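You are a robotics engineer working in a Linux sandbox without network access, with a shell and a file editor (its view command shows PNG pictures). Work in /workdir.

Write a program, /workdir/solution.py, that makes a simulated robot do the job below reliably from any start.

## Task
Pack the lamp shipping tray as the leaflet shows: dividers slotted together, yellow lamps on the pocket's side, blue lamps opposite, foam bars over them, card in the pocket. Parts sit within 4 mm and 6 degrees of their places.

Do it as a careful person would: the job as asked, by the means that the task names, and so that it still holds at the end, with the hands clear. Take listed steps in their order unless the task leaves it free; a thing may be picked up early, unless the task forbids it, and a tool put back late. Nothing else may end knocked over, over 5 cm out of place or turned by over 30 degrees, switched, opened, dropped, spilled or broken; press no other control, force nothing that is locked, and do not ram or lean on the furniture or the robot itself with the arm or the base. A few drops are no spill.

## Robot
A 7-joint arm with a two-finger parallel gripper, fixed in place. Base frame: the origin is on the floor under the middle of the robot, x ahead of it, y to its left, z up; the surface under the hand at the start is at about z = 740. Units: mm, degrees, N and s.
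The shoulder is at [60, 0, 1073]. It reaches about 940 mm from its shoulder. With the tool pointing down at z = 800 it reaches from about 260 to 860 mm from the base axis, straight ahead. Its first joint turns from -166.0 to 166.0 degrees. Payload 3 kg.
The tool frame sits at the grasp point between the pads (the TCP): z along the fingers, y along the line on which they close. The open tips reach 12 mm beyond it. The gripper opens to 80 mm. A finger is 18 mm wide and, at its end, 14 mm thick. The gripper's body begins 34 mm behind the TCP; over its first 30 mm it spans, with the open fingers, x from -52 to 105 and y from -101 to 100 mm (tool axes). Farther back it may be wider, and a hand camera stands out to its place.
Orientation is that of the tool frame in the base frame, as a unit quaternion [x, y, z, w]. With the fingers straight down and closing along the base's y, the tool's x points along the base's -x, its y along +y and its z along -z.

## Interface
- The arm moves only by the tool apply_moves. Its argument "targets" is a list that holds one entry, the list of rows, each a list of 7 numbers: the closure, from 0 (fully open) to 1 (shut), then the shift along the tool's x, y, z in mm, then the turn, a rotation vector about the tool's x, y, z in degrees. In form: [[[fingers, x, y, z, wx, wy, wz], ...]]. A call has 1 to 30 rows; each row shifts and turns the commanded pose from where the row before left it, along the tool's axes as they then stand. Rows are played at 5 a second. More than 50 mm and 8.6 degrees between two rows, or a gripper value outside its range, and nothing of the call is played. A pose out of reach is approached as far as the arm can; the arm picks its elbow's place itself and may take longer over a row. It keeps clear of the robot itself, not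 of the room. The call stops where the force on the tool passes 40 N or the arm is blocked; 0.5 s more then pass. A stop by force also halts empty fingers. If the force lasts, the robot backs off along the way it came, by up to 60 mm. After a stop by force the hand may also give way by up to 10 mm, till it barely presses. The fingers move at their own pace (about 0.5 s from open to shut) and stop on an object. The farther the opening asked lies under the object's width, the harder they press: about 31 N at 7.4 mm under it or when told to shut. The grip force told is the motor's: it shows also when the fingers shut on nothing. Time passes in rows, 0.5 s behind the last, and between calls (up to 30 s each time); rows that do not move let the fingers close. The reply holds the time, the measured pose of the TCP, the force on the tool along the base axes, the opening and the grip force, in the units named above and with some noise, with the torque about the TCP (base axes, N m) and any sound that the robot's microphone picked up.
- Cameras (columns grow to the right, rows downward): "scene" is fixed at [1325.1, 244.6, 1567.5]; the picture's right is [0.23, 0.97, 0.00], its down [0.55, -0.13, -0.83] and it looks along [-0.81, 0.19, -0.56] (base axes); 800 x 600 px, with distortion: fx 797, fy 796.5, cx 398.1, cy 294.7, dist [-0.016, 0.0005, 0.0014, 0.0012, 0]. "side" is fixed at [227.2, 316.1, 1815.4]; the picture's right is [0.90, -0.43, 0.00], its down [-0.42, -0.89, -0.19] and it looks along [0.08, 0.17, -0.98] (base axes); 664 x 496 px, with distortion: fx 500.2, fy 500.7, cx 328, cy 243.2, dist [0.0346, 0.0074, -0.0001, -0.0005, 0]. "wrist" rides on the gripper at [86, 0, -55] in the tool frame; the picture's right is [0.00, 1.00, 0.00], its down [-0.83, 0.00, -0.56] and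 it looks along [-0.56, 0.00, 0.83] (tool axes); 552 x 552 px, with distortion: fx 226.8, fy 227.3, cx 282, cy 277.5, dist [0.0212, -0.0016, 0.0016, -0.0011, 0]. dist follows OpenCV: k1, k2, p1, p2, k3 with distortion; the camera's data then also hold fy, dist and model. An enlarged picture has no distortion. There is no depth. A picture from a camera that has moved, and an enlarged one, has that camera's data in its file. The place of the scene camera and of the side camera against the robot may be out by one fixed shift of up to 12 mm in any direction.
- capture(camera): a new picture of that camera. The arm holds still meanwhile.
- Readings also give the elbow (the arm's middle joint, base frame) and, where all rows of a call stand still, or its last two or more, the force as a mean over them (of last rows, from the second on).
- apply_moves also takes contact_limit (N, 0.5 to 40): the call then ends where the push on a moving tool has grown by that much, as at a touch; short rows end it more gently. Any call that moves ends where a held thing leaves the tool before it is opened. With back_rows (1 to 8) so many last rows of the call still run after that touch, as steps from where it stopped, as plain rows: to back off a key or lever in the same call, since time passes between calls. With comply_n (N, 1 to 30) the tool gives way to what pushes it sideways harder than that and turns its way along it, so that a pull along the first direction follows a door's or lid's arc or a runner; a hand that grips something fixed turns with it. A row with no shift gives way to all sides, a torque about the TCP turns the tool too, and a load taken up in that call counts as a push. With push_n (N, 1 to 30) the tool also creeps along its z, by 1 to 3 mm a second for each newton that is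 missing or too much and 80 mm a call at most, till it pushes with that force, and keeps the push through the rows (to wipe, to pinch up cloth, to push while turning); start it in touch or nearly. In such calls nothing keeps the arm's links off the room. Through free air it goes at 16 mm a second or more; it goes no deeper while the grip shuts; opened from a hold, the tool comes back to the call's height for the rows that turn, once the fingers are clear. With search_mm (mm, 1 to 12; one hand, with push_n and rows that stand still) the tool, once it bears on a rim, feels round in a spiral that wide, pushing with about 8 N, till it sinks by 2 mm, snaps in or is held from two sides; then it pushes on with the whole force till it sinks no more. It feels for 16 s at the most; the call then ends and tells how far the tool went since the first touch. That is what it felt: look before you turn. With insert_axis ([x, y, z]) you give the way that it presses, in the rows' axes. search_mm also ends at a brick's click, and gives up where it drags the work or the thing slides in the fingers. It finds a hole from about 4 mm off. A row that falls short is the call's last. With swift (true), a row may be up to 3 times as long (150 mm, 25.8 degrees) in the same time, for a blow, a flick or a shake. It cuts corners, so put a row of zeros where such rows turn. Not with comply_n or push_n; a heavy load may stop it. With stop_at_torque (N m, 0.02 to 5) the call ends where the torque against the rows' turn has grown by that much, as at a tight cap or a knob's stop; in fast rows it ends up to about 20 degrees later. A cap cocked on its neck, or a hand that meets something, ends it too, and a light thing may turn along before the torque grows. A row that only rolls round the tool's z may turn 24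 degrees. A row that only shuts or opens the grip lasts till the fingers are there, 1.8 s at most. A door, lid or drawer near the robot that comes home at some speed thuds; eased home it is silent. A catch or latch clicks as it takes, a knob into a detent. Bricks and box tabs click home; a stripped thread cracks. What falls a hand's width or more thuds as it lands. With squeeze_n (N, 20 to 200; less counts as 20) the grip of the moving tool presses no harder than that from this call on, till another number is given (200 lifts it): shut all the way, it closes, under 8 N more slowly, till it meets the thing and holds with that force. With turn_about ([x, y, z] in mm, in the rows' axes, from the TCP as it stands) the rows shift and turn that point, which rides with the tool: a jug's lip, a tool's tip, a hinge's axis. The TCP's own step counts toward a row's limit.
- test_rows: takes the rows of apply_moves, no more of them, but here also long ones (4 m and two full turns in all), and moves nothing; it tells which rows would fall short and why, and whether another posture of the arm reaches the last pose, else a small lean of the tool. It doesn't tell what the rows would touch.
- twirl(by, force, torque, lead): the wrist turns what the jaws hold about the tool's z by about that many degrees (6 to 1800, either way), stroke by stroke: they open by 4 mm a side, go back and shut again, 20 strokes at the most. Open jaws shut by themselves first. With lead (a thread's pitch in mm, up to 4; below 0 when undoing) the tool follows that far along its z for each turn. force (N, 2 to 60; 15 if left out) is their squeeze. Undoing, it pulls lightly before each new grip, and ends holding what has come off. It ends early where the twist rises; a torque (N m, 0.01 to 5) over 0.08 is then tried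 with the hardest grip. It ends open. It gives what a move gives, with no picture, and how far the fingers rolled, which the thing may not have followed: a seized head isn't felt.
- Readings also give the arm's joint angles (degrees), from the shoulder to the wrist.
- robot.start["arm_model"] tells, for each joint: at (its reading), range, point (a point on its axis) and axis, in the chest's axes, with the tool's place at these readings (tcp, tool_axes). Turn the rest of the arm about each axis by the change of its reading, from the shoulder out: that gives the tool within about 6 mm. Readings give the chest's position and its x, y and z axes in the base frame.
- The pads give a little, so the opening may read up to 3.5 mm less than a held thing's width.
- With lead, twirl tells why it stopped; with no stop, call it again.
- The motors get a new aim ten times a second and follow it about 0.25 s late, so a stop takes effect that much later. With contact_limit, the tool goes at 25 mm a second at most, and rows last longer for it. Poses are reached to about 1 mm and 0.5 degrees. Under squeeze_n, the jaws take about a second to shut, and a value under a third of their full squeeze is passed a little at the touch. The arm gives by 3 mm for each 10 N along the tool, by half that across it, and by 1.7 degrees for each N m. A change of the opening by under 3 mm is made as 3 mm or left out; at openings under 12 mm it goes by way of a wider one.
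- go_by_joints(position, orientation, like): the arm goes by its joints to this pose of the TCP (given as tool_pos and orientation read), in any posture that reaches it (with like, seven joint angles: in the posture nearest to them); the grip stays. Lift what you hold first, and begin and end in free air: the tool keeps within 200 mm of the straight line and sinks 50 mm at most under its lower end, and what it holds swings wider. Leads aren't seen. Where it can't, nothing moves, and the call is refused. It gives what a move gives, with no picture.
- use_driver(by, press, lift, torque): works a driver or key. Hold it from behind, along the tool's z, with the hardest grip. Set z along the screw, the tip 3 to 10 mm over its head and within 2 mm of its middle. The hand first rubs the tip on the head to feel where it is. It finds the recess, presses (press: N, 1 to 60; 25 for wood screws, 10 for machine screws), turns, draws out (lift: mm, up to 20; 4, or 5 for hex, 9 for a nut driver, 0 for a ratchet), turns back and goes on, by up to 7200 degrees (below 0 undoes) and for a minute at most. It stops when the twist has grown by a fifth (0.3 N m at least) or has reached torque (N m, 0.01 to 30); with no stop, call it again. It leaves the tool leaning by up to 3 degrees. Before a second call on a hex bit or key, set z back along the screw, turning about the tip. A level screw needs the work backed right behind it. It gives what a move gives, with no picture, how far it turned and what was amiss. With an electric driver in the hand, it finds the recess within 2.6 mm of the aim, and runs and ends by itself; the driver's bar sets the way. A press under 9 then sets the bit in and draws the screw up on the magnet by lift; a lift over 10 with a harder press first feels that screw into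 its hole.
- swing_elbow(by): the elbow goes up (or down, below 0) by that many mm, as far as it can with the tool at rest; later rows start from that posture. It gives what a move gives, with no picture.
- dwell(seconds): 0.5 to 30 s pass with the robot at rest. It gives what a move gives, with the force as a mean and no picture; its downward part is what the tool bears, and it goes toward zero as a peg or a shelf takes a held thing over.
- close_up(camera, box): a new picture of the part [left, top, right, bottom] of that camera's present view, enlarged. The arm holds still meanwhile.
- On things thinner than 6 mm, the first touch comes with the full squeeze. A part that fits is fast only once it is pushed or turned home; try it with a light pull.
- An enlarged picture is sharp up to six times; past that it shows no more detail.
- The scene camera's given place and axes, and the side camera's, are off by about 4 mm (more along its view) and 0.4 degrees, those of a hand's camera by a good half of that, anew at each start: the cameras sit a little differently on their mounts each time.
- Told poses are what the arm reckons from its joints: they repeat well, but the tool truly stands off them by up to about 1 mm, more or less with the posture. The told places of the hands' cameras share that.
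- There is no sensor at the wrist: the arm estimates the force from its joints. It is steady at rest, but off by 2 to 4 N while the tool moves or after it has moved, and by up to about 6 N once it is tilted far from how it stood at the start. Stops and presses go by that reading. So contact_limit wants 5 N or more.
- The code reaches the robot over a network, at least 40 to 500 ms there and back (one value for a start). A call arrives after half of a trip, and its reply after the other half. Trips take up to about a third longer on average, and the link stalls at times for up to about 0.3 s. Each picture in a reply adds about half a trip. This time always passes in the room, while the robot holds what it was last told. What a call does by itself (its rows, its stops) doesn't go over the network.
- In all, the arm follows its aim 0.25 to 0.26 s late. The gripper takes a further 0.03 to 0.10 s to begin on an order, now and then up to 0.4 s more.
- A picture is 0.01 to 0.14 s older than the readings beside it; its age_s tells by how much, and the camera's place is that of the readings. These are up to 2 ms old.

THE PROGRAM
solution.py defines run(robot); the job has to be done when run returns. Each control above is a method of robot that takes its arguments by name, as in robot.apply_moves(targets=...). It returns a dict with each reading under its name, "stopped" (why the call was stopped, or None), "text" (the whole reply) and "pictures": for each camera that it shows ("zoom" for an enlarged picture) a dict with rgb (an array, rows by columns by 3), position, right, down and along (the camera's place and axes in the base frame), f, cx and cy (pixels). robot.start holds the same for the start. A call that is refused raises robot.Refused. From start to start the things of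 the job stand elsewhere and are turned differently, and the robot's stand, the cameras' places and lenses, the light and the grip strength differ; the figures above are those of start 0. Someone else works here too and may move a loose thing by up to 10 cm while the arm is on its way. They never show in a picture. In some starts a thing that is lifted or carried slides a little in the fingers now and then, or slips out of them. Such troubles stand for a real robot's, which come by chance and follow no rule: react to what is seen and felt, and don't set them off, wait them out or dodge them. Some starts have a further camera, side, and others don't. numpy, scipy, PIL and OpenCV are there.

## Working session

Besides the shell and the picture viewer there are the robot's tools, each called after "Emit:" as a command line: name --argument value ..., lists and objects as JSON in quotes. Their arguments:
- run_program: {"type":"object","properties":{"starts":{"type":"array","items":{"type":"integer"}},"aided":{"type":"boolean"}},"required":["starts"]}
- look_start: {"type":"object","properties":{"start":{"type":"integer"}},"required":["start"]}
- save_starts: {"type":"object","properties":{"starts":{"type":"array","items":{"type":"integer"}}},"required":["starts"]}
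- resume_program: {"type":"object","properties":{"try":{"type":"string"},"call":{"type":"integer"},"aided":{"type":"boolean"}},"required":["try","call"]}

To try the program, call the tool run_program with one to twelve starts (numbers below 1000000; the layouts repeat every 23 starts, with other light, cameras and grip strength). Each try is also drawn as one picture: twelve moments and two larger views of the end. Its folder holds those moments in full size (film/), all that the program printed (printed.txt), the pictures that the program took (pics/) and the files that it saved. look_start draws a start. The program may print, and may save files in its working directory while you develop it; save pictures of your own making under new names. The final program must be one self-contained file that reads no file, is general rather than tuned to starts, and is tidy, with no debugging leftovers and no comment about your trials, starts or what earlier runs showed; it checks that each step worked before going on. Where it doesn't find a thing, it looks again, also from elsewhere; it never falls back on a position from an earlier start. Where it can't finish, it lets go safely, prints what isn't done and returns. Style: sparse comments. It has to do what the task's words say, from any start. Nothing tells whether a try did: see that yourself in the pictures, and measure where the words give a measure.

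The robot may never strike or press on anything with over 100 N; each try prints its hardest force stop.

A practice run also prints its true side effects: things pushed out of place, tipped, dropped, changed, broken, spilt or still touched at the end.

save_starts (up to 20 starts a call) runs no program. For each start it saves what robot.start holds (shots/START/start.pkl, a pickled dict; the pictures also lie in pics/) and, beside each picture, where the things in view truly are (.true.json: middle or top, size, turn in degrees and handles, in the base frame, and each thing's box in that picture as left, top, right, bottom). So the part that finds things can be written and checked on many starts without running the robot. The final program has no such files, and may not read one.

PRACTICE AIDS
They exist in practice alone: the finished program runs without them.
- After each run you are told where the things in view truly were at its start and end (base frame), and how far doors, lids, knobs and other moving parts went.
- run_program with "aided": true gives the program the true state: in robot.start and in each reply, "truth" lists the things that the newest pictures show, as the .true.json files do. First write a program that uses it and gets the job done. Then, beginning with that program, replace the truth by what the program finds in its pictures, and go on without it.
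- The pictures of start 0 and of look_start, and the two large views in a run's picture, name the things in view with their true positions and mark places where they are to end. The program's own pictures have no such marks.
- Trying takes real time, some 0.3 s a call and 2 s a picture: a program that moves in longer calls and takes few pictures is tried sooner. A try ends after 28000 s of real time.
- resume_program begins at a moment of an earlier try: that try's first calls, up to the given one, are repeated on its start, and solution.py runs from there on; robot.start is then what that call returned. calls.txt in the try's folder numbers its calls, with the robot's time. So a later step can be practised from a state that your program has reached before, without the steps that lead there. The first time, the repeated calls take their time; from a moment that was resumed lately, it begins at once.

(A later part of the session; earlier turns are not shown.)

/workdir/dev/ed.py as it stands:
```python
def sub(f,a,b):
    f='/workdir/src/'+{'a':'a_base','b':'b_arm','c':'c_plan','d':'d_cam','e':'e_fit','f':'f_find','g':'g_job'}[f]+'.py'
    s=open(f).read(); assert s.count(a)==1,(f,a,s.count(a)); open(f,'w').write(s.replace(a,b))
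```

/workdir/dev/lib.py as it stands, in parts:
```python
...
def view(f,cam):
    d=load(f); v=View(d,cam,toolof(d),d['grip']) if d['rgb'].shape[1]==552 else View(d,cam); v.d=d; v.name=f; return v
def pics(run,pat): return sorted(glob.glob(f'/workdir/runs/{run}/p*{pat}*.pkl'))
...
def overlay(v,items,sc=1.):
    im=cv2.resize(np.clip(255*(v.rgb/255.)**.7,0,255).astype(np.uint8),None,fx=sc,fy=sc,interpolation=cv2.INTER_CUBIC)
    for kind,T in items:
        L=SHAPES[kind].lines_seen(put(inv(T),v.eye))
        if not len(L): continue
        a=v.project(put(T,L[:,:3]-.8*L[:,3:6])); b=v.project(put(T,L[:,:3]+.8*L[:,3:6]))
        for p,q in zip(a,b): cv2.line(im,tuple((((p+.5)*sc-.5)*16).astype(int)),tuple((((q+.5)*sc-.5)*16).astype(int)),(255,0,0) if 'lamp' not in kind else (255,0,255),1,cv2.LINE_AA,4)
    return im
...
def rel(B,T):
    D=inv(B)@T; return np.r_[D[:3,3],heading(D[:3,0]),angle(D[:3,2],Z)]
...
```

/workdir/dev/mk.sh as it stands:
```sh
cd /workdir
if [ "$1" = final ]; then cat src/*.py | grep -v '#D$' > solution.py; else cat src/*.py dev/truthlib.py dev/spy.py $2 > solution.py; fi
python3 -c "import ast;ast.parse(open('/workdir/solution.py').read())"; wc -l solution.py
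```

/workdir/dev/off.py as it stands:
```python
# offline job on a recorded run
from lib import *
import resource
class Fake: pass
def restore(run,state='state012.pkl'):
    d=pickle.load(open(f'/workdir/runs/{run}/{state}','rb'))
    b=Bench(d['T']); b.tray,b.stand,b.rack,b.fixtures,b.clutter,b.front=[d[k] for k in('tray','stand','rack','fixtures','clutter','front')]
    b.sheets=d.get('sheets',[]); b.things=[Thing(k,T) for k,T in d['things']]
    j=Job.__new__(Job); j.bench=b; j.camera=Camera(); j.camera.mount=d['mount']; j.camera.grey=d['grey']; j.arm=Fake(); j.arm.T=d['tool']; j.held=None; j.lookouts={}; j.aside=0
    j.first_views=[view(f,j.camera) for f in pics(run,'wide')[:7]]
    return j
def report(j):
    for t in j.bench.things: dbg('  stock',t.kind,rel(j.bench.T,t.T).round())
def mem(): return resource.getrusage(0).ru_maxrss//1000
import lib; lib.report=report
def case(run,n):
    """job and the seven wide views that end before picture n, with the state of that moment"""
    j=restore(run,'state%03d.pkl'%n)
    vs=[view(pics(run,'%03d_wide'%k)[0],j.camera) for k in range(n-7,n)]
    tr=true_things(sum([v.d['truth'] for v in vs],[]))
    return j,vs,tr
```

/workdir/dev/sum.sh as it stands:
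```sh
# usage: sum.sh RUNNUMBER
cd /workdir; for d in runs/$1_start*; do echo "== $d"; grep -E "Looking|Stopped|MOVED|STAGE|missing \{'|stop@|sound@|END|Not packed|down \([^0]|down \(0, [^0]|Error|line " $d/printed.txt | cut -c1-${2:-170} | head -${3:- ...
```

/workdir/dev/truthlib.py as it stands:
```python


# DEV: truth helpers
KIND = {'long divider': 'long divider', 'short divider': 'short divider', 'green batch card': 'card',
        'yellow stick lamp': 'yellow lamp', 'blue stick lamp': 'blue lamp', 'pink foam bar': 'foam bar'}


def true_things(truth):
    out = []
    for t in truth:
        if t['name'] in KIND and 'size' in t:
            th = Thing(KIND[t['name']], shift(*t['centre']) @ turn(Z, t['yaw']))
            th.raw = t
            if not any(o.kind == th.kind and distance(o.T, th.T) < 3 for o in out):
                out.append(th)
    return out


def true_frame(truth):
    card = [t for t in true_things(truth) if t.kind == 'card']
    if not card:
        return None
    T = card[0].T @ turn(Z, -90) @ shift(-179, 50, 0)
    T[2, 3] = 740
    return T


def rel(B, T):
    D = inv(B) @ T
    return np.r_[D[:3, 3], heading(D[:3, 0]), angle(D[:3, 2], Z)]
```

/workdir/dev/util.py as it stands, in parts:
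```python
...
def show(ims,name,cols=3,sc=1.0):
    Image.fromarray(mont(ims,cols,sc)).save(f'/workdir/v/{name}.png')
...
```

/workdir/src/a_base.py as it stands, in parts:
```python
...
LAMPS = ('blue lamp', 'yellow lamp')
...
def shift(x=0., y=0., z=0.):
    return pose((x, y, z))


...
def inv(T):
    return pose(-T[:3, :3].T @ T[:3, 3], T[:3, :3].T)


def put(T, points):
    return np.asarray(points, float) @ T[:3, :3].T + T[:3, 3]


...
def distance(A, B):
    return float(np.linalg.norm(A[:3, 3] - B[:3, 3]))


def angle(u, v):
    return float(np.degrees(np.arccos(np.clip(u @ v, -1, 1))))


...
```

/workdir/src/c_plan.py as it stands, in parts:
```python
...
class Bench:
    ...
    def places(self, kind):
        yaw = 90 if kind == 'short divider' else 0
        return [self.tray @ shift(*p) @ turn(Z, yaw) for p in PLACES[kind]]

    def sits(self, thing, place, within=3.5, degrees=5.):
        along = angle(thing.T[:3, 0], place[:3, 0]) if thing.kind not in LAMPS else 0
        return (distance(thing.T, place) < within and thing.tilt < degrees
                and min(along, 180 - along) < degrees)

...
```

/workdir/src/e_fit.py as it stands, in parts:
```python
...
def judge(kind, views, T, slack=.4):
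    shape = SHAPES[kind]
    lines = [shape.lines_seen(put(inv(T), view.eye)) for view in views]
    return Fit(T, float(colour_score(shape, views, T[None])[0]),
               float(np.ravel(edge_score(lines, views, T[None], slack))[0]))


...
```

Emit:
run_program --starts '[127,116,128,131]'

```text
start 127: the program ran to its end; ended at 935 s after 551 calls; force stops 0; side effects: none; picture: runs/041_start127/film.png
truly, at the start (base frame, mm): long divider middle [620.0, 238.0, 765.0], turned 52.0 degrees; short divider middle [496.0, 310.0, 771.0], turned 45.0 degrees; short divider middle [520.0, 286.0, 771.0], turned 45.0 degrees; short divider middle [543.0, 263.0, 771.0], turned 45.0 degrees; green batch card middle [473.0, 333.0, 783.0], turned 45.0 degrees; yellow stick lamp middle [103.0, 474.0, 797.0], turned -145.0 degrees; yellow stick lamp middle [208.0, 801.0, 797.0], turned 76.0 degrees; yellow stick lamp middle [278.0, 815.0, 797.0], turned 92.0 degrees; yellow stick lamp middle [68.0, 700.0, 797.0], turned -161.0 degrees; pink foam bar middle [244.0, 329.0, 749.0], turned -49.0 degrees; blue stick lamp middle [14.0, 482.0, 797.0], turned 95.0 degrees; blue stick lamp middle [39.0, 643.0, 797.0], turned 151.0 degrees; blue stick lamp middle [179.0, 671.0, 805.0], turned -45.0 degrees; blue stick lamp middle [163.0, 762.0, 797.0], turned -153.0 degrees; pink foam bar middle [289.0, 402.0, 749.0], turned -45.0 degrees; remote middle [539.0, 76.0, 748.0], turned -48.0 degrees
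truly, at the end (base frame, mm): long divider middle [381.0, 494.0, 799.0], turned 135.0 degrees; short divider middle [344.0, 533.0, 799.0], turned 46.0 degrees; short divider middle [419.0, 456.0, 799.0], turned 45.0 degrees; short divider middle [381.0, 494.0, 799.0], turned 46.0 degrees; green batch card middle [286.0, 480.0, 802.0], turned 135.0 degrees; yellow stick lamp middle [416.0, 414.0, 803.0], turned 156.0 degrees; yellow stick lamp middle [339.0, 490.0, 803.0], turned 136.0 degrees; yellow stick lamp middle [377.0, 452.0, 803.0], turned 17.0 degrees; yellow stick lamp middle [300.0, 528.0, 803.0], turned -161.0 degrees; pink foam bar middle [404.0, 519.0, 833.0], turned -45.0 degrees; blue stick lamp middle [385.0, 538.0, 803.0], turned 65.0 degrees; blue stick lamp middle [424.0, 499.0, 803.0], turned 152.0 degrees; blue stick lamp middle [347.0, 575.0, 803.0], turned -44.0 degrees; blue stick lamp middle [462.0, 462.0, 803.0], turned 162.0 degrees; pink foam bar middle [358.0, 471.0, 833.0], turned -45.0 degrees; lamp shipping tray middle [379.0, 492.0, 775.0], turned -45.0 degrees
truly, parts that move: light switch rocker turns from -7 (shut) to 7 (open) degrees: 7 at the start, 7 to 7 on the way, 7 at the end

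start 116: the program ran to its end; ended at 711 s after 432 calls; force stops 0; side effects: none; picture: runs/041_start116/film.png
truly, at the start (base frame, mm): long divider middle [676.0, 139.0, 742.0], turned 48.0 degrees; short divider middle [567.0, 239.0, 771.0], turned 45.0 degrees; short divider middle [590.0, 216.0, 771.0], turned 45.0 degrees; short divider middle [614.0, 192.0, 771.0], turned 45.0 degrees; green batch card middle [544.0, 262.0, 783.0], turned 45.0 degrees; yellow stick lamp middle [55.0, 514.0, 797.0], turned 37.0 degrees; yellow stick lamp middle [254.0, 701.0, 797.0], turned -21.0 degrees; yellow stick lamp middle [426.0, 641.0, 797.0], turned 53.0 degrees; yellow stick lamp middle [137.0, 603.0, 797.0], turned -20.0 degrees; pink foam bar middle [304.0, 278.0, 749.0], turned -37.0 degrees; blue stick lamp middle [479.0, 730.0, 797.0], turned -118.0 degrees; blue stick lamp middle [179.0, 380.0, 797.0], turned 91.0 degrees; blue stick lamp middle [250.0, 600.0, 805.0], turned -45.0 degrees; blue stick lamp middle [205.0, 668.0, 797.0], turned 107.0 degrees; pink foam bar middle [360.0, 332.0, 749.0], turned -45.0 degrees; yellow lead middle [73.0, 660.0, 743.0]
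truly, at the end (base frame, mm): long divider middle [453.0, 424.0, 799.0], turned -45.0 degrees; short divider middle [415.0, 462.0, 799.0], turned 45.0 degrees; short divider middle [453.0, 424.0, 799.0], turned 45.0 degrees; short divider middle [491.0, 386.0, 799.0], turned 45.0 degrees; green batch card middle [359.0, 406.0, 802.0], turned 135.0 degrees; yellow stick lamp middle [448.0, 382.0, 803.0], turned 37.0 degrees; yellow stick lamp middle [410.0, 420.0, 803.0], turned -21.0 degrees; yellow stick lamp middle [488.0, 344.0, 803.0], turned 53.0 degrees; yellow stick lamp middle [373.0, 458.0, 803.0], turned -20.0 degrees; pink foam bar middle [477.0, 449.0, 833.0], turned -45.0 degrees; blue stick lamp middle [457.0, 467.0, 803.0], turned 17.0 degrees; blue stick lamp middle [534.0, 391.0, 803.0], turned 31.0 degrees; blue stick lamp middle [419.0, 505.0, 803.0], turned -45.0 degrees; blue stick lamp middle [496.0, 428.0, 803.0], turned 107.0 degrees; pink foam bar middle [431.0, 402.0, 833.0], turned -45.0 degrees; lamp shipping tray middle [451.0, 422.0, 775.0], turned -45.0 degrees

start 128: the program ran to its end; ended at 938 s after 526 calls; force stops 0; side effects: none; picture: runs/041_start128/film.png
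truly, at the start (base frame, mm): long divider middle [681.0, 149.0, 754.0], turned 53.0 degrees; short divider middle [567.0, 239.0, 771.0], turned 45.0 degrees; short divider middle [590.0, 216.0, 771.0], turned 45.0 degrees; short divider middle [614.0, 192.0, 771.0], turned 45.0 degrees; green batch card middle [544.0, 262.0, 783.0], turned 45.0 degrees; yellow stick lamp middle [71.0, 478.0, 797.0], turned 115.0 degrees; yellow stick lamp middle [401.0, 731.0, 797.0], turned 48.0 degrees; yellow stick lamp middle [200.0, 645.0, 797.0], turned 26.0 degrees; yellow stick lamp middle [366.0, 773.0, 797.0], turned -150.0 degrees; pink foam bar middle [343.0, 207.0, 749.0], turned 123.0 degrees; blue stick lamp middle [137.0, 612.0, 797.0], turned 39.0 degrees; blue stick lamp middle [246.0, 330.0, 797.0], turned -144.0 degrees; blue stick lamp middle [166.0, 398.0, 797.0], turned 103.0 degrees; blue stick lamp middle [105.0, 541.0, 797.0], turned 130.0 degrees; pink foam bar middle [336.0, 347.0, 749.0], turned -40.0 degrees; lamp shipping tray middle [450.0, 422.0, 775.0], turned -45.0 degrees
truly, at the end (base frame, mm): long divider middle [452.0, 424.0, 799.0], turned 135.0 degrees; short divider middle [452.0, 424.0, 799.0], turned 45.0 degrees; short divider middle [490.0, 385.0, 799.0], turned 45.0 degrees; short divider middle [414.0, 461.0, 799.0], turned 45.0 degrees; green batch card middle [359.0, 407.0, 802.0], turned 135.0 degrees; yellow stick lamp middle [448.0, 382.0, 803.0], turned 114.0 degrees; yellow stick lamp middle [410.0, 419.0, 803.0], turned 108.0 degrees; yellow stick lamp middle [371.0, 458.0, 803.0], turned 26.0 degrees; yellow stick lamp middle [486.0, 342.0, 803.0], turned 130.0 degrees; pink foam bar middle [475.0, 449.0, 833.0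], turned 135.0 degrees; blue stick lamp middle [494.0, 428.0, 803.0], turned 38.0 degrees; blue stick lamp middle [456.0, 466.0, 803.0], turned 141.0 degrees; blue stick lamp middle [532.0, 390.0, 803.0], turned 133.0 degrees; blue stick lamp middle [418.0, 505.0, 803.0], turned 130.0 degrees; pink foam bar middle [429.0, 400.0, 833.0], turned -45.0 degrees; lamp shipping tray middle [449.0, 421.0, 775.0], turned -45.0 degrees

start 131: the program ran to its end; ended at 656 s after 367 calls; force stops 0; side effects: none; picture: runs/041_start131/film.png
truly, at the start (base frame, mm): long divider middle [637.0, 169.0, 771.0], turned 45.0 degrees; short divider middle [567.0, 239.0, 771.0], turned 45.0 degrees; short divider middle [590.0, 216.0, 771.0], turned 45.0 degrees; short divider middle [614.0, 192.0, 771.0], turned 45.0 degrees; green batch card middle [544.0, 262.0, 783.0], turned 45.0 degrees; yellow stick lamp middle [60.0, 490.0, 797.0], turned 55.0 degrees; yellow stick lamp middle [120.0, 592.0, 797.0], turned 142.0 degrees; yellow stick lamp middle [542.0, 536.0, 797.0], turned -20.0 degrees; yellow stick lamp middle [399.0, 706.0, 797.0], turned 30.0 degrees; pink foam bar middle [302.0, 287.0, 749.0], turned -39.0 degrees; blue stick lamp middle [110.0, 421.0, 797.0], turned 103.0 degrees; blue stick lamp middle [185.0, 384.0, 797.0], turned -21.0 degrees; blue stick lamp middle [339.0, 755.0, 797.0], turned -64.0 degrees; blue stick lamp middle [199.0, 672.0, 797.0], turned 142.0 degrees; pink foam bar middle [360.0, 332.0, 749.0], turned -45.0 degrees; lamp shipping tray middle [450.0, 422.0, 775.0], turned -45.0 degrees
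truly, at the end (base frame, mm): long divider middle [454.0, 424.0, 799.0], turned 135.0 degrees; short divider middle [415.0, 462.0, 799.0], turned 45.0 degrees; short divider middle [492.0, 386.0, 799.0], turned 45.0 degrees; short divider middle [453.0, 424.0, 799.0], turned 45.0 degrees; green batch card middle [360.0, 407.0, 802.0], turned 135.0 degrees; yellow stick lamp middle [448.0, 381.0, 803.0], turned 55.0 degrees; yellow stick lamp middle [411.0, 419.0, 803.0], turned 142.0 degrees; yellow stick lamp middle [373.0, 458.0, 803.0], turned -20.0 degrees; yellow stick lamp middle [486.0, 343.0, 803.0], turned 30.0 degrees; pink foam bar middle [477.0, 447.0, 833.0], turned -45.0 degrees; blue stick lamp middle [457.0, 467.0, 803.0], turned 118.0 degrees; blue stick lamp middle [495.0, 427.0, 803.0], turned 9.0 degrees; blue stick lamp middle [534.0, 390.0, 803.0], turned 71.0 degrees; blue stick lamp middle [419.0, 505.0, 803.0], turned 142.0 degrees; pink foam bar middle [429.0, 401.0, 833.0], turned -45.0 degrees; lamp shipping tray middle [450.0, 421.0, 775.0], turned -45.0 degrees
```

```bash
cd /workdir && sh dev/sum.sh 041 150 16; grep -h -E '^(card|foam bar) packs' runs/041_*/printed.txt | cut -c1-75; grep -h -A6 -E '^card packs' runs/041_*/printed.txt | grep down
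```

```text
== runs/041_start116
long divider STAGE cost 157 G [108.5   7.5  -0. ] [  -0. -127. -127.] from [360. -44.   2.  92.  90.] to [ 360. -258.    2.  -45.   90.] [call 45 p12 
   down (-2.5, 0) aim -3 height 18.7 [ 0.1 -0.3 -1.8] 3.4
   down (-2.5, 0) aim -1 height -0.1 [0.1 1.3 2.7] 30.8
foam bar STAGE cost 107 G [-54.   7.   6.] [-0. -0. 90.] from [   0. -131.    9.  180.    0.] to [ 200. -179.    9.  180.    0.] [call 365 p62 t604 re
END [call 432 p71 t710 real 393 cpu 101 366MB]
== runs/041_start127
foam bar STAGE cost 99 G [-54.   7.   6.] [-0. -0. 90.] from [  -0. -131.    9. -180.    0.] to [-360. -140.    9.  -90.    0.] [call 325 p59 t590 rea
Looking again: no card within reach
   down (-2.5, 0) aim -1 height 31.1 [-0.3  1.3 -1.4] 1.6
   down (2.5, 0) aim -1 height 29.4 [1.1 1.2 1.4] 1.2
   down (-5, 0) aim -1 height 29.2 [0.9 0.2 0.5] 1.6
   down (0, 2) aim -1 height 28.0 [0.7 0.6 0.3] 1.6
   down (0, -2) aim -1 height 26.9 [ 0.7  0.8 -0.2] 1.2
   down (5, 0) aim -1 height 24.0 [ 0.1 -0.2 -0.7] 1.6
Looking again: the card does not go in
END [call 551 p88 t935 real 469 cpu 122 519MB]
== runs/041_start128
long divider STAGE cost 132 G [99.6  7.   0.1] [  -0. -126. -129.] from [357. -33.  14.  98.  86.] to [ 340. -259.    2.   90.   90.] [call 43 p12 t61
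   stop@303: stopped in row 5: the held thing left the tool; the commanded pose is  [-0.2  0.4  0. ]
Looking again: stopped in row 5: the held thing left the tool; the commanded pose is now the measured one
yellow lamp STAGE cost 118 G [-6.  0. 32.] [ -0. -90.   0.] from [-303.  128.   16.  -90.   90.] to [-340.  -50.   57.   30.    0.] [call 355 p64 t639
Looking again: something is in the way of the hand
yellow lamp STAGE cost 99 G [ 0.  0. 32.] [ -0. -80.   0.] from [-303.  128.   16.  -90.   90.] to [-340.  -30.   57. -135.    0.] [call 390 p72 t687 
   stop@446: stopped in row 2: the held thing left the tool; the commanded pose is  [ 1.1 -2.6  0. ]
foam bar STAGE cost 114 G [-54.   7.   6.] [-0. -0. 90.] from [ -27. -137.    9. -175.    0.] to [ 200. -180.    9.  180.    0.] [call 456 p83 t821 re
END [call 526 p92 t938 real 494 cpu 156 516MB]
== runs/041_start131
foam bar STAGE cost 97 G [-54.   7.   6.] [-0. -0. 90.] from [   0. -131.    9.  180.    0.] to [260.  80.   9. 180.   0.] [call 303 p59 t545 real 349
END [call 367 p68 t656 real 390 cpu 119 454MB]
foam bar packs cost 46 G [0.  0.  7.5] [ -0. -24.   0.] from [  -2. -209.  
foam bar packs cost 40 G [0.  0.  7.5] [ -0. -24.   0.] from [ 200. -179.  
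card packs cost 47 G [19.   0.  34.5] [-0. 12.  0.] from [179. -50.  44. -9
foam bar packs cost 33 G [0. 0. 6.] [-0. 12.  0.] from [  20. -215.    9.  
foam bar packs cost 35 G [-54.   0.   6.] [-0.  0.  0.] from [-360. -139.  
card packs cost 59 G [19.   0.  34.5] [-0. 12.  0.] from [179. -50.  44. -9
card packs cost 67 G [-19.    0.   34.5] [-0.  0.  0.] from [-55. -83.  62.
card packs cost 69 G [-19.    0.   34.5] [-0.  0.  0.] from [-54. -83.  62.
card packs cost 61 G [10.   0.  34.5] [-0.  0.  0.] from [-63. -81.  75.  -
foam bar packs cost 55 G [-54.   0.   6.] [-0. 12.  0.] from [  76. -231.  
foam bar packs cost 43 G [0.  0.  7.5] [ -0. -24.   0.] from [ 201. -179.  
card packs cost 63 G [19.   0.  34.5] [-0. 12.  0.] from [179. -50.  43. -9
foam bar packs cost 59 G [-54.    0.    7.5] [ -0. -24.   0.] from [  -9. -
foam bar packs cost 37 G [54.  0.  6.] [-0.  0.  0.] from [260.  81.   9.  
card packs cost 56 G [19.   0.  34.5] [-0. 12.  0.] from [180. -50.  44. -8
   down (0, 0) aim 1 height 1.5 [-1.6  2.8 -0.5] 1.6
   down (0, 0) aim 3 height 3.3 [ 3.4  0.2 -0.5] 1.2
   down (0, 0) aim -1 height 32.0 [ 0.4  1.9 -2. ] 1.6
   down (-2.5, 0) aim -1 height 31.1 [-0.3  1.3 -1.4] 1.6
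   down (0, 0) aim 1 height 1.6 [-0.1  0.6  0.3] 1.2
   down (0, 0) aim 3 height 3.6 [-0.4 -1.5 -0.6] 1.0
   down (0, 0) aim 3 height 2.7 [0.7 0.9 1.2] 1.6
```

```bash
cd /workdir && sed -n '/^card packs/,$p' runs/041_start127/printed.txt | grep -v -E '^      |^ *$' | cut -c1-170; ls runs/041_start127 | grep -i card; sed -n '/^foam bar STAGE/,+4p' runs/041_start127/printed.txt | cut -c1-200
```

```text
card packs cost 59 G [19.   0.  34.5] [-0. 12.  0.] from [179. -50.  44. -90.   0.] to [-55. -78.  82.   0.   0.] [call 363 p65 t667 real 368 cpu 97 358MB]
   look e0.61 c0.21 shift [ 0.1 -0.   0. ] 
   look e0.70 c0.38 shift [0.1 0.3 0. ] 
   gripped 1.2 31.5 off [0.4 0.4 0. ]  [ 51.  21.  -8. 141.  26.   8. -27.]
   in hand 
   down (0, 0) aim 3 height 3.3 [ 3.4  0.2 -0.5] 1.2
   seated e0.52 c0.37 [ 0.3 -4.3  0.   0.1  0. ]
   rests e0.52 c0.37 [ 0.3 -4.3  0.   0.1  0. ]  true 
card packs cost 67 G [-19.    0.   34.5] [-0.  0.  0.] from [-55. -83.  62.   0.   0.] to [-55. -78.  82.   0.   0.] [call 387 p68 t704 real 380 cpu 97 358MB]
   look e0.57 c0.38 shift [ 2.3  0.6 -3.1] 
Looking again: no card within reach
[call 389 p69 t707 real 381 cpu 98 358MB]
  stock card [-54. -83.  62.   0.   0.] 
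  missing {} front -274.5 [call 421 p76 t744 real 396 cpu 103 454MB]
card packs cost 69 G [-19.    0.   34.5] [-0.  0.  0.] from [-54. -83.  62.   0.   0.] to [-55. -78.  82.   0.   0.] [call 421 p76 t744 real 396 cpu 103 454MB]
   look e0.45 c0.38 shift [-0.6  0.7  0. ] 
   look e0.60 c0.38 shift [-7.6 -0.1  0. ] 
   gripped 1.6 31.4 off [ 0.2 -1.  -0.7]  [ 64.  21.   3. 130.  -2.  29. -67.]
   in hand 
   down (0, 0) aim -1 height 32.0 [ 0.4  1.9 -2. ] 1.6
   down (-2.5, 0) aim -1 height 31.1 [-0.3  1.3 -1.4] 1.6
   down (2.5, 0) aim -1 height 29.4 [1.1 1.2 1.4] 1.2
   down (-5, 0) aim -1 height 29.2 [0.9 0.2 0.5] 1.6
   down (0, 2) aim -1 height 28.0 [0.7 0.6 0.3] 1.6
   down (0, -2) aim -1 height 26.9 [ 0.7  0.8 -0.2] 1.2
   down (5, 0) aim -1 height 24.0 [ 0.1 -0.2 -0.7] 1.6
Looking again: the card does not go in
[call 483 p78 t826 real 424 cpu 104 454MB]
  stock card [-63. -81.  75.  -1.  38.] 
  missing {} front -274.5 [call 527 p85 t880 real 456 cpu 122 519MB]
card packs cost 61 G [10.   0.  34.5] [-0.  0.  0.] from [-63. -81.  75.  -1.  38.] to [-55. -78.  82.   0.   0.] [call 527 p85 t880 real 456 cpu 122 519MB]
   look e0.63 c0.33 shift [-1.1  0.2 -1.6] 
   look e0.70 c0.37 shift [ 2.3 -0.2  0.6] 
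   gripped 1.2 31.1 off [-0.2 -0.1 -0.1]  [ 80.  28.  -5. 116. -35.  62. -34.]
   in hand 
   down (0, 0) aim 1 height 1.6 [-0.1  0.6  0.3] 1.2
   seated e0.54 c0.38 [-0.6 -0.1  0.   0.1  0. ]
   rests e0.54 c0.38 [-0.6 -0.1  0.   0.1  0. ]  true 
The tray is packed.
END [call 551 p88 t935 real 469 cpu 122 519MB]
p065_pre_card.pkl
p066_low_card.pkl
p067_post_card.pkl
p068_pre_card.pkl
p076_pre_card.pkl
p077_low_card.pkl
p085_pre_card.pkl
p086_low_card.pkl
p087_post_card.pkl
foam bar STAGE cost 99 G [-54.   7.   6.] [-0. -0. 90.] from [  -0. -131.    9. -180.    0.] to [-360. -140.    9.  -90.    0.] [call 325 p59 t590 real 334 cpu 93 358MB]
   look e0.76 c0.81 shift [0.1 0.2 0. ] 
       foam bar [  -0. -131.    9.   -0.    0.] e0.76 c0.81
       foam bar [ -45. -131.    9.  180.    0.] e0.56 c0.55
       foam bar [  45. -131.    9.   -0.    0.] e0.49 c0.46
```

```bash
cd /workdir/dev && cat > c1.py <<'E'
from off import *
j=restore('041_start127'); b=j.bench
T=b.places('card')[0]
ims=[]
for n in ('067','068','077','086'):
    v=view(pics('041_start127',n+'_')[0],j.camera)
    ims.append(cv2.resize(overlay(v,[('card',T)] if n=='067' else [],1),(520,520)))
show(ims,'c1',4,.8)
v=view(pics('041_start127','067_')[0],j.camera)
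print(rel(b.T,v.T))
for y in np.arange(-6,4,1.):
    f=judge('card',[v],T@shift(0,y)); print(y,'%.2f'%f.edges,end=' | ')
E
python3 c1.py
```

```text
[ 60.13 -78.59 213.22 -90.42 133.61]
-6.0 0.22 | -5.0 0.24 | -4.0 0.45 | -3.0 0.24 | -2.0 0.29 | -1.0 0.23 | 0.0 0.25 | 1.0 0.33 | 2.0 0.23 | 3.0 0.35 | 
```

View /workdir/v/c1.png

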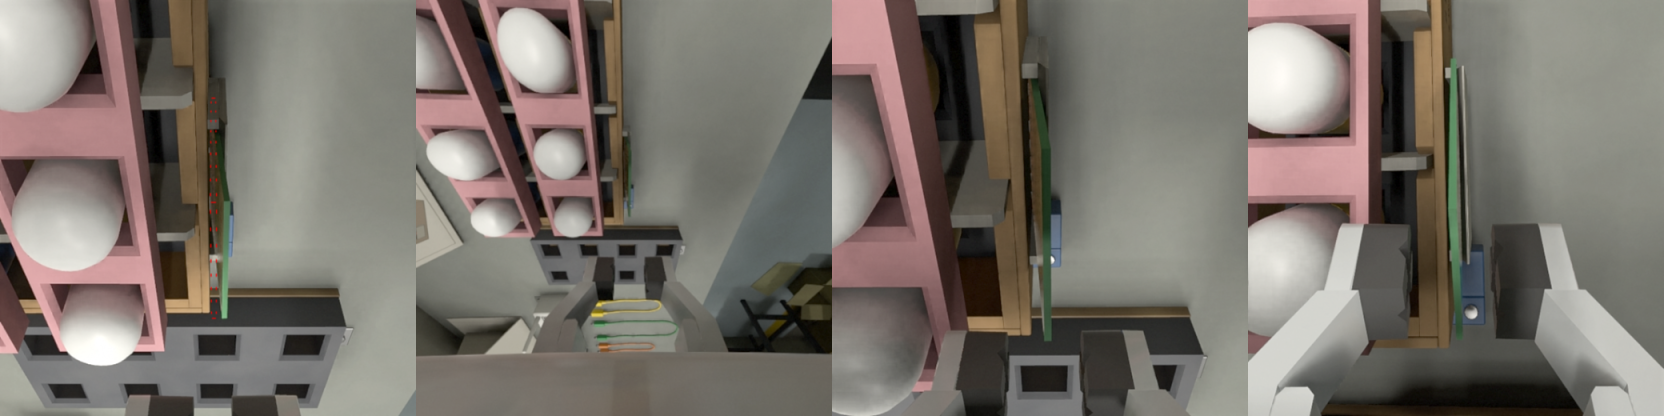

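```bash
cd /workdir && python3 - <<'E'
import sys
sys.path.insert(0,'/workdir/dev')
from ed import sub
sub('c', """    def sits(self, thing, place, within=3.5, degrees=5.):
        along = angle(thing.T[:3, 0], place[:3, 0]) if thing.kind not in LAMPS else 0
        return (distance(thing.T, place) < within and thing.tilt < degrees
                and min(along, 180 - along) < degrees)
""", """    def sits(self, thing, place):
        off = put(inv(place), thing.T[:3, 3])
        if thing.kind == 'card':
            off[1] /= 2  # it leans in the pocket, and its top edge is what shows
        along = angle(thing.T[:3, 0], place[:3, 0]) if thing.kind not in LAMPS else 0
        return np.linalg.norm(off) < 3.5 and thing.tilt < 5 and min(along, 180 - along) < 5
""")
E
grep -n "sits(" src/*.py; grep -h -B1 -A1 -E 'rests' runs/03[1-5]_*/printed.txt runs/041_*/printed.txt >/dev/null; python3 - <<'E'
import glob,re,collections,numpy as np
st=collections.defaultdict(list)
for f in sorted(glob.glob('/workdir/runs/0[2-4]*/printed.txt')):
    kind=None
    for l in open(f):
        m=re.match(r'(long divider|short divider|blue lamp|yellow lamp|foam bar|card) (packs|STAGE)',l)
        if m: kind=m.group(1).split()[-1] if m.group(2)=='packs' else None; full=m.group(1)
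        m=re.match(r'   rests e([\d.]+) c[-\d.]+ \[([^\]]*)\]',l)
        if m and kind:
            v=[float(x) for x in m.group(2).split()]
            st[full if kind=='divider' else kind].append((np.linalg.norm(v[:3]),float(m.group(1)),v,f[14:27]))
for k,v in st.items():
    d=np.array([x[0] for x in v]); e=np.array([x[1] for x in v])
    print(k,len(v),'dist pct50/90/99',np.percentile(d,[50,90,99]).round(1),'edges min/5%',e.min(),np.percentile(e,5).round(2))
    print('    ',[(x[3],x[2],x[1]) for x in sorted(v,key=lambda x:-x[0])[:4]])
E
```

```text
src/c_plan.py:98:    def sits(self, thing, place):
src/c_plan.py:107:                if not any(t.kind == kind and self.sits(t, place) for t in self.things)]
src/c_plan.py:111:                if t.kind == kind and not any(self.sits(t, place) for place in self.places(kind))]
card 37 dist pct50/90/99 [1.  3.2 4.1] edges min/5% 0.42 0.46
     [('041_start127/', [0.3, -4.3, 0.0, 0.1, 0.0], 0.52), ('034_start79/p', [-1.0, -3.6, 0.0, -0.2, 0.0], 0.59), ('041_start116/', [1.0, -3.3, 0.0, -0.1, 0.0], 0.59), ('035_start84/p', [-0.8, 3.3, 0.0, 0.0, 0.0], 0.53)]
long divider 44 dist pct50/90/99 [0.9 1.5 1.8] edges min/5% 0.49 0.53
     [('038_start104/', [1.5, 1.0, 0.0, -0.1, 0.0], 0.56), ('025_start27/p', [-1.7, 0.5, 0.0, -0.0, 0.0], 0.51), ('035_start81/p', [-1.7, 0.1, 0.0, 0.2, 0.0], 0.61), ('041_start116/', [-0.7, -1.5, 0.0, 0.0, 0.0], 0.62)]
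short divider 130 dist pct50/90/99 [0.7 1.5 2.1] edges min/5% 0.34 0.4
     [('035_start81/p', [2.2, -0.7, 0.0, -0.0, 0.0], 0.63), ('031_start69/p', [1.2, -1.7, 0.0, 0.1, 0.0], 0.52), ('034_start78/p', [2.0, -0.3, 0.0, -0.2, 0.0], 0.63), ('022_start55/p', [1.8, -0.8, 0.0, -0.1, 0.0], 0.48)]
lamp 291 dist pct50/90/99 [0.7 1.3 1.9] edges min/5% 0.39 0.49
     [('022_start47/p', [-2.3, 0.7, 0.0, 0.2, 0.0], 0.49), ('023_start61/p', [-2.1, 0.6, 0.0, -0.1, 0.0], 0.52), ('023_start49/p', [-2.1, -0.1, 0.0, 0.1, 0.0], 0.61), ('035_start80/p', [-1.9, 0.0, 0.0, -0.0, 0.0], 0.64)]
bar 65 dist pct50/90/99 [ 0.9  1.5 54.2] edges min/5% 0.43 0.55
     [('023_start59/p', [54.6, -0.5, 0.0, -0.0, 0.0], 0.66), ('023_start59/p', [-53.9, 0.7, 0.0, 0.2, 0.0], 0.67), ('033_start73/p', [-2.9, 7.9, 0.0, 0.1, 0.0], 0.43), ('033_start73/p', [1.7, -0.3, 0.0, -0.4, 0.0], 0.68)]
```

```bash
cd /workdir && sed -n '/^yellow lamp STAGE cost 118/,/^foam bar/p' runs/041_start128/printed.txt | grep -v -E '^      |^ *$|stock|in hand $' | cut -c1-150 | head -32; sh dev/mk.sh dev; python3 -c "print([(s,s%23) for s in (115,117,118,119)])"
```

```text
yellow lamp STAGE cost 118 G [-6.  0. 32.] [ -0. -90.   0.] from [-303.  128.   16.  -90.   90.] to [-340.  -50.   57.   30.    0.] [call 355 p64 t639
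   look e0.55 c0.56 shift [0.  0.  0.9] 
Looking again: something is in the way of the hand
[call 359 p65 t652 real 379 cpu 124 457MB]
  missing {} front -274.5 [call 390 p72 t687 real 406 cpu 141 516MB]
yellow lamp STAGE cost 99 G [ 0.  0. 32.] [ -0. -80.   0.] from [-303.  128.   16.  -90.   90.] to [-340.  -30.   57. -135.    0.] [call 390 p72 t687 
   look e0.54 c0.52 shift [ 0.  -0.3  0.5] 
   look e0.67 c0.35 shift [ 0.  -0.3  0.6] 
   gripped 30.4 41.9 off [0.2 1.4 1. ]  [ 84.  58. -16.  81.  14.  34.  20.]
   in hand e0.41 -> 0.77 [ 4.3  0.  -2.4  0.   4.5] was  now 
   rests e0.77 c0.41 [  -4.9    0.7    0.  -179.9    0. ]  true 
yellow lamp packs cost 40 G [ 0.  0. 38.] [-0.  0.  0.] from [-336.  -27.   57. -120.    0.] to [  81.  -33.   63. -135.    0.] [call 413 p76 t750 rea
   look e0.61 c0.42 shift [-0.  -0.2  0. ] 
   look e0.66 c0.54 shift [-0.1 -0.2  0. ] 
   gripped 31.1 41.8 off [-0.2  0.3 -0.7]  [ 92.  38. -16. 102.  14.  42.  54.]
   in hand e0.48 -> 0.64 [-1.7  0.  -1.9  0.   1.4] was  now 
   down (0, 0) aim -3 height -0.0 [-1.4  0.1  4.8] 31.1
   seated e0.69 c0.45 [0.5 1.3 0.  0.1 0. ]
   rests e0.69 c0.45 [0.5 1.3 0.  0.1 0. ]  true 
foam bar packs cost 55 G [-54.   0.   6.] [-0. 12.  0.] from [  76. -231.    9.  -12.    0.] to [  0.  33. 113.  -0.   0.] [call 437 p80 t788 real 441
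2084 solution.py
[(115, 0), (117, 2), (118, 3), (119, 4)]
```

Emit:
run_program --starts '[115,117,118,119]'

```text
start 115: the program ran to its end; ended at 676 s after 412 calls; force stops 0; side effects: none; picture: runs/042_start115/film.png
truly, at the start (base frame, mm): long divider middle [669.0, 552.0, 765.0], turned 88.0 degrees; short divider middle [532.0, 570.0, 771.0], turned 90.0 degrees; short divider middle [565.0, 570.0, 771.0], turned 90.0 degrees; short divider middle [598.0, 570.0, 771.0], turned 90.0 degrees; green batch card middle [499.0, 570.0, 783.0], turned 90.0 degrees; yellow stick lamp middle [148.0, 733.0, 797.0], turned -103.0 degrees; yellow stick lamp middle [-9.0, 763.0, 797.0], turned -6.0 degrees; yellow stick lamp middle [129.0, 386.0, 797.0], turned 116.0 degrees; yellow stick lamp middle [81.0, 758.0, 797.0], turned 162.0 degrees; pink foam bar middle [291.0, 392.0, 749.0], turned 175.0 degrees; blue stick lamp middle [-35.0, 566.0, 797.0], turned 39.0 degrees; blue stick lamp middle [-19.0, 675.0, 797.0], turned 0.0 degrees; blue stick lamp middle [52.0, 601.0, 805.0], turned 0.0 degrees; blue stick lamp middle [-34.0, 439.0, 797.0], turned -53.0 degrees; pink foam bar middle [341.0, 483.0, 749.0], turned -1.0 degrees; lamp shipping tray middle [320.0, 616.0, 775.0], turned 0.0 degrees
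truly, at the end (base frame, mm): long divider middle [320.0, 620.0, 799.0], turned -180.0 degrees; short divider middle [266.0, 620.0, 799.0], turned 90.0 degrees; short divider middle [320.0, 620.0, 799.0], turned 90.0 degrees; short divider middle [374.0, 620.0, 799.0], turned 90.0 degrees; green batch card middle [267.0, 540.0, 802.0], turned -180.0 degrees; yellow stick lamp middle [239.0, 588.0, 803.0], turned -101.0 degrees; yellow stick lamp middle [293.0, 587.0, 803.0], turned -7.0 degrees; yellow stick lamp middle [401.0, 587.0, 803.0], turned -125.0 degrees; yellow stick lamp middle [348.0, 587.0, 803.0], turned 162.0 degrees; pink foam bar middle [321.0, 653.0, 833.0], turned -179.0 degrees; blue stick lamp middle [348.0, 653.0, 803.0], turned 39.0 degrees; blue stick lamp middle [401.0, 654.0, 803.0], turned 45.0 degrees; blue stick lamp middle [239.0, 653.0, 803.0], turned 0.0 degrees; blue stick lamp middle [293.0, 653.0, 803.0], turned -54.0 degrees; pink foam bar middle [320.0, 587.0, 833.0], turned 0.0 degrees; lamp shipping tray middle [320.0, 616.0, 775.0], turned 0.0 degrees

start 117: the program ran to its end; ended at 669 s after 408 calls; force stops 0; side effects: none; picture: runs/042_start117/film.png
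truly, at the start (base frame, mm): long divider middle [632.0, 236.0, 765.0], turned 42.0 degrees; short divider middle [496.0, 310.0, 771.0], turned 45.0 degrees; short divider middle [520.0, 286.0, 771.0], turned 45.0 degrees; short divider middle [543.0, 263.0, 771.0], turned 45.0 degrees; green batch card middle [473.0, 333.0, 783.0], turned 45.0 degrees; yellow stick lamp middle [138.0, 537.0, 805.0], turned -45.0 degrees; yellow stick lamp middle [-10.0, 585.0, 797.0], turned 142.0 degrees; yellow stick lamp middle [226.0, 624.0, 805.0], turned -45.0 degrees; yellow stick lamp middle [24.0, 523.0, 797.0], turned -13.0 degrees; pink foam bar middle [163.0, 409.0, 749.0], turned -46.0 degrees; blue stick lamp middle [175.0, 488.0, 797.0], turned 83.0 degrees; blue stick lamp middle [283.0, 817.0, 797.0], turned -99.0 degrees; blue stick lamp middle [365.0, 702.0, 797.0], turned -51.0 degrees; blue stick lamp middle [96.0, 716.0, 797.0], turned 176.0 degrees; pink foam bar middle [312.0, 370.0, 749.0], turned -42.0 degrees; lamp shipping tray middle [379.0, 492.0, 775.0], turned -45.0 degrees
truly, at the end (base frame, mm): long divider middle [382.0, 495.0, 799.0], turned 136.0 degrees; short divider middle [344.0, 532.0, 799.0], turned 45.0 degrees; short divider middle [382.0, 495.0, 799.0], turned 45.0 degrees; short divider middle [421.0, 457.0, 799.0], turned 45.0 degrees; green batch card middle [288.0, 479.0, 802.0], turned 135.0 degrees; yellow stick lamp middle [378.0, 453.0, 803.0], turned -45.0 degrees; yellow stick lamp middle [340.0, 491.0, 803.0], turned 171.0 degrees; yellow stick lamp middle [301.0, 529.0, 803.0], turned -45.0 degrees; yellow stick lamp middle [417.0, 415.0, 803.0], turned -13.0 degrees; pink foam bar middle [405.0, 519.0, 833.0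], turned -45.0 degrees; blue stick lamp middle [463.0, 462.0, 803.0], turned 67.0 degrees; blue stick lamp middle [387.0, 537.0, 803.0], turned 6.0 degrees; blue stick lamp middle [347.0, 575.0, 803.0], turned -52.0 degrees; blue stick lamp middle [425.0, 500.0, 803.0], turned 176.0 degrees; pink foam bar middle [359.0, 471.0, 833.0], turned -44.0 degrees; lamp shipping tray middle [380.0, 492.0, 775.0], turned -45.0 degrees

start 118: the program ran to its end; ended at 719 s after 390 calls; force stops 0; side effects: none; picture: runs/042_start118/film.png
truly, at the start (base frame, mm): long divider middle [684.0, -276.0, 745.0], turned 3.0 degrees; short divider middle [670.0, -132.0, 771.0], turned 0.0 degrees; short divider middle [670.0, -165.0, 771.0], turned 0.0 degrees; short divider middle [670.0, -198.0, 771.0], turned 0.0 degrees; green batch card middle [670.0, -99.0, 783.0], turned 0.0 degrees; yellow stick lamp middle [474.0, 272.0, 797.0], turned 30.0 degrees; yellow stick lamp middle [855.0, 385.0, 797.0], turned 119.0 degrees; yellow stick lamp middle [600.0, 439.0, 797.0], turned 57.0 degrees; yellow stick lamp middle [875.0, 256.0, 797.0], turned -144.0 degrees; pink foam bar middle [518.0, -143.0, 749.0], turned 87.0 degrees; blue stick lamp middle [577.0, 348.0, 805.0], turned -90.0 degrees; blue stick lamp middle [504.0, 411.0, 797.0], turned 144.0 degrees; blue stick lamp middle [497.0, 348.0, 797.0], turned -28.0 degrees; blue stick lamp middle [661.0, 436.0, 797.0], turned 48.0 degrees; pink foam bar middle [538.0, 125.0, 749.0], turned 110.0 degrees; lamp shipping tray middle [716.0, 80.0, 775.0], turned -90.0 degrees
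truly, at the end (base frame, mm): long divider middle [720.0, 80.0, 799.0], turned 90.0 degrees; short divider middle [719.0, 25.0, 799.0], turned 0.0 degrees; short divider middle [720.0, 134.0, 799.0], turned 0.0 degrees; short divider middle [719.0, 80.0, 799.0], turned 0.0 degrees; green batch card middle [639.0, 135.0, 802.0], turned 90.0 degrees; yellow stick lamp middle [687.0, 107.0, 803.0], turned 31.0 degrees; yellow stick lamp middle [686.0, 53.0, 803.0], turned 148.0 degrees; yellow stick lamp middle [686.0, 161.0, 803.0], turned 57.0 degrees; yellow stick lamp middle [686.0, -1.0, 803.0], turned -100.0 degrees; pink foam bar middle [753.0, 80.0, 833.0], turned 90.0 degrees; blue stick lamp middle [753.0, 160.0, 803.0], turned -90.0 degrees; blue stick lamp middle [752.0, 106.0, 803.0], turned 159.0 degrees; blue stick lamp middle [753.0, -1.0, 803.0], turned -28.0 degrees; blue stick lamp middle [753.0, 53.0, 803.0], turned 48.0 degrees; pink foam bar middle [686.0, 80.0, 833.0], turned 90.0 degrees; lamp shipping tray middle [716.0, 80.0, 775.0], turned -90.0 degrees
truly, parts that move: brown sample box right front ear turns from 90 (shut) to 0 (open) degrees: -0 at the start, -0 to -0 on the way, -0 at the end

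start 119: the program ran to its end; ended at 1645 s after 894 calls; force stops 0; side effects: none; picture: runs/042_start119/film.png
truly, at the start (base frame, mm): long divider middle [811.0, 218.0, 765.0], turned 46.0 degrees; short divider middle [673.0, 274.0, 771.0], turned 45.0 degrees; short divider middle [697.0, 251.0, 771.0], turned 45.0 degrees; short divider middle [720.0, 228.0, 771.0], turned 45.0 degrees; green batch card middle [650.0, 298.0, 783.0], turned 45.0 degrees; yellow stick lamp middle [540.0, 740.0, 797.0], turned -166.0 degrees; yellow stick lamp middle [230.0, 635.0, 797.0], turned 69.0 degrees; yellow stick lamp middle [333.0, 441.0, 797.0], turned -175.0 degrees; yellow stick lamp middle [439.0, 748.0, 797.0], turned -106.0 degrees; pink foam bar middle [417.0, 291.0, 749.0], turned -41.0 degrees; blue stick lamp middle [220.0, 466.0, 797.0], turned -19.0 degrees; blue stick lamp middle [267.0, 422.0, 797.0], turned -153.0 degrees; blue stick lamp middle [419.0, 815.0, 797.0], turned 112.0 degrees; blue stick lamp middle [170.0, 539.0, 797.0], turned 116.0 degrees; pink foam bar middle [484.0, 339.0, 749.0], turned -49.0 degrees; remote middle [716.0, 41.0, 748.0], turned -48.0 degrees
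truly, at the end (base frame, mm): long divider middle [559.0, 460.0, 799.0], turned 135.0 degrees; short divider middle [520.0, 498.0, 799.0], turned 45.0 degrees; short divider middle [559.0, 459.0, 799.0], turned 45.0 degrees; short divider middle [597.0, 422.0, 799.0], turned 45.0 degrees; green batch card middle [650.0, 298.0, 783.0], turned 45.0 degrees; yellow stick lamp middle [540.0, 740.0, 797.0], turned -166.0 degrees; yellow stick lamp middle [229.0, 635.0, 797.0], turned 70.0 degrees; yellow stick lamp middle [333.0, 441.0, 797.0], turned -175.0 degrees; yellow stick lamp middle [439.0, 748.0, 797.0], turned -106.0 degrees; pink foam bar middle [417.0, 291.0, 749.0], turned -41.0 degrees; blue stick lamp middle [563.0, 502.0, 803.0], turned -19.0 degrees; blue stick lamp middle [639.0, 426.0, 803.0], turned 148.0 degrees; blue stick lamp middle [419.0, 815.0, 797.0], turned 112.0 degrees; blue stick lamp middle [525.0, 541.0, 803.0], turned 116.0 degrees; pink foam bar middle [484.0, 339.0, 749.0], turned -49.0 degrees; yellow plug middle [266.0, 747.0, 746.0], turned -45.0 degrees
```

```bash
cd /workdir && grep -v -E '^      |^ *$|in hand $' runs/042_start119/printed.txt | grep -E 'calib|leaflet|stock blue|Looking|STAGE|missing|blue lamp packs' | cut -c1-150 | awk '!s[$0]++' | head -30; grep -E 'stock blue|leaflet|calib|STAGE' runs/033_start73/printed.txt | cut -c1-150 | head -12; ls runs/042_start119 | grep state | head -3
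```

```text
leaflet [ 67. 159.   0.   6.   0.] e0.68 c0.78
leaflet [-696.  200.    0.   -0.    0.] e0.79 c0.81
leaflet [748. 173.   0.   0.   0.] e0.82 c0.70
calibrated 5 [558.4 460.2 740.  -44.9   0. ] [-0.2 -0.1  0.7 -0.4  0.2  0. ] 0.29390525637707965
  stock blue lamp [-331. -218.   57.   45.    0.] 
  stock blue lamp [-180. -233.   57.   45.    0.] 
  stock blue lamp [-244. -235.   57.   45.    0.] 
  stock blue lamp [-350.  153.   57.   45.    0.] 
  missing {} front -274.5 [call 43 p12 t64 real 104 cpu 48 375MB]
blue lamp packs cost 38 G [ 0.  0. 38.] [-0.  0.  0.] from [-331. -218.   57.  -90.    0.] to [-81.  33.  63. -90.   0.] [call 126 p24 t241 real 162 c
blue lamp packs cost 45 G [ 0.  0. 38.] [-0.  0.  0.] from [-244. -235.   57.  -45.    0.] to [-27.  33.  63. -45.   0.] [call 149 p28 t284 real 180 c
blue lamp packs cost 47 G [ 0.  0. 38.] [ -0. -12.   0.] from [-180. -233.   57.  -75.    0.] to [  81.   33.   63. -135.    0.] [call 172 p32 t324 re
blue lamp STAGE cost 152 G [-6.  0. 32.] [ -0. -55.   0.] from [-350.  153.   57.   75.    0.] to [-360.  -50.   57. -150.    0.] [call 195 p36 t364 r
Looking again: something is in the way of the hand
  missing {} front -274.5 [call 236 p45 t430 real 247 cpu 83 438MB]
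blue lamp STAGE cost 156 G [-6.  0. 32.] [ -0. -68.   0.] from [-350.  153.   57.   75.    0.] to [-360. -170.   57.   30.    0.] [call 236 p45 t430 r
  missing {} front -274.5 [call 281 p54 t512 real 287 cpu 103 498MB]
blue lamp STAGE cost 202 G [-6.  0. 32.] [ -0. -55.   0.] from [-350.  153.   57.   75.    0.] to [-360.  -50.   57. -150.    0.] [call 281 p54 t512 r
  missing {} front -274.5 [call 325 p63 t595 real 324 cpu 123 506MB]
blue lamp STAGE cost 205 G [-6.  0. 32.] [ -0. -68.   0.] from [-350.  153.   57.   75.    0.] to [-360. -170.   57.   30.    0.] [call 325 p63 t595 r
  missing {} front -274.5 [call 370 p72 t677 real 362 cpu 142 506MB]
blue lamp STAGE cost 253 G [-6.  0. 32.] [ -0. -55.   0.] from [-350.  153.   57.   75.    0.] to [-360.  -50.   57. -150.    0.] [call 370 p72 t677 r
  missing {} front -274.5 [call 417 p81 t762 real 402 cpu 161 506MB]
blue lamp STAGE cost 256 G [-6.  0. 32.] [ -0. -68.   0.] from [-350.  153.   57.   75.    0.] to [-360. -170.   57.   30.    0.] [call 417 p81 t762 r
  missing {} front -274.5 [call 466 p90 t848 real 441 cpu 181 506MB]
blue lamp STAGE cost 304 G [-6.  0. 32.] [ -0. -55.   0.] from [-350.  153.   57.   75.    0.] to [-360.  -50.   57. -150.    0.] [call 466 p90 t848 r
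  missing {} front -274.5 [call 512 p99 t932 real 478 cpu 200 506MB]
blue lamp STAGE cost 304 G [-6.  0. 32.] [ -0. -68.   0.] from [-350.  153.   57.   75.    0.] to [-360. -170.   57.   30.    0.] [call 512 p99 t932 r
  missing {} front -274.5 [call 558 p108 t1016 real 514 cpu 220 506MB]
blue lamp STAGE cost 353 G [-6.  0. 32.] [ -0. -55.   0.] from [-350.  153.   57.   75.    0.] to [-360.  -50.   57. -150.    0.] [call 558 p108 t1016
leaflet [ 70. 160.   0.   5.   0.] e0.60 c0.77
leaflet [-699.  202.    0.   -0.    0.] e0.74 c0.73
leaflet [751. 173.   0.   0.   0.] e0.80 c0.70
calibrated 5 [559.3 459.5 740.  -45.    0. ] [ 1.3 -1.6  0.7  0.1  0.2 -0.2] 0.24865510496786541
  stock blue lamp [-331. -219.   57.   45.    0.] 
  stock blue lamp [-179. -233.   57.   45.    0.] 
  stock blue lamp [-244. -235.   57.   45.    0.] 
  stock blue lamp [-350.  152.   57.   45.    0.] 
blue lamp STAGE cost 151 G [-6.  0. 32.] [ -0. -55.   0.] from [-350.  152.   57.   75.    0.] to [-360.  -50.   57. -150.    0.] [call 190 p36 t339 r
  stock blue lamp [-350.  152.   57.   45.    0.] 
blue lamp STAGE cost 154 G [-6.  0. 32.] [ -0. -68.   0.] from [-350.  152.   57.   75.    0.] to [-360. -170.   57.   30.    0.] [call 228 p44 t394 r
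  stock blue lamp [-350.  153.   57.   45.    0.] 
state012.pkl
state045.pkl
state054.pkl
```

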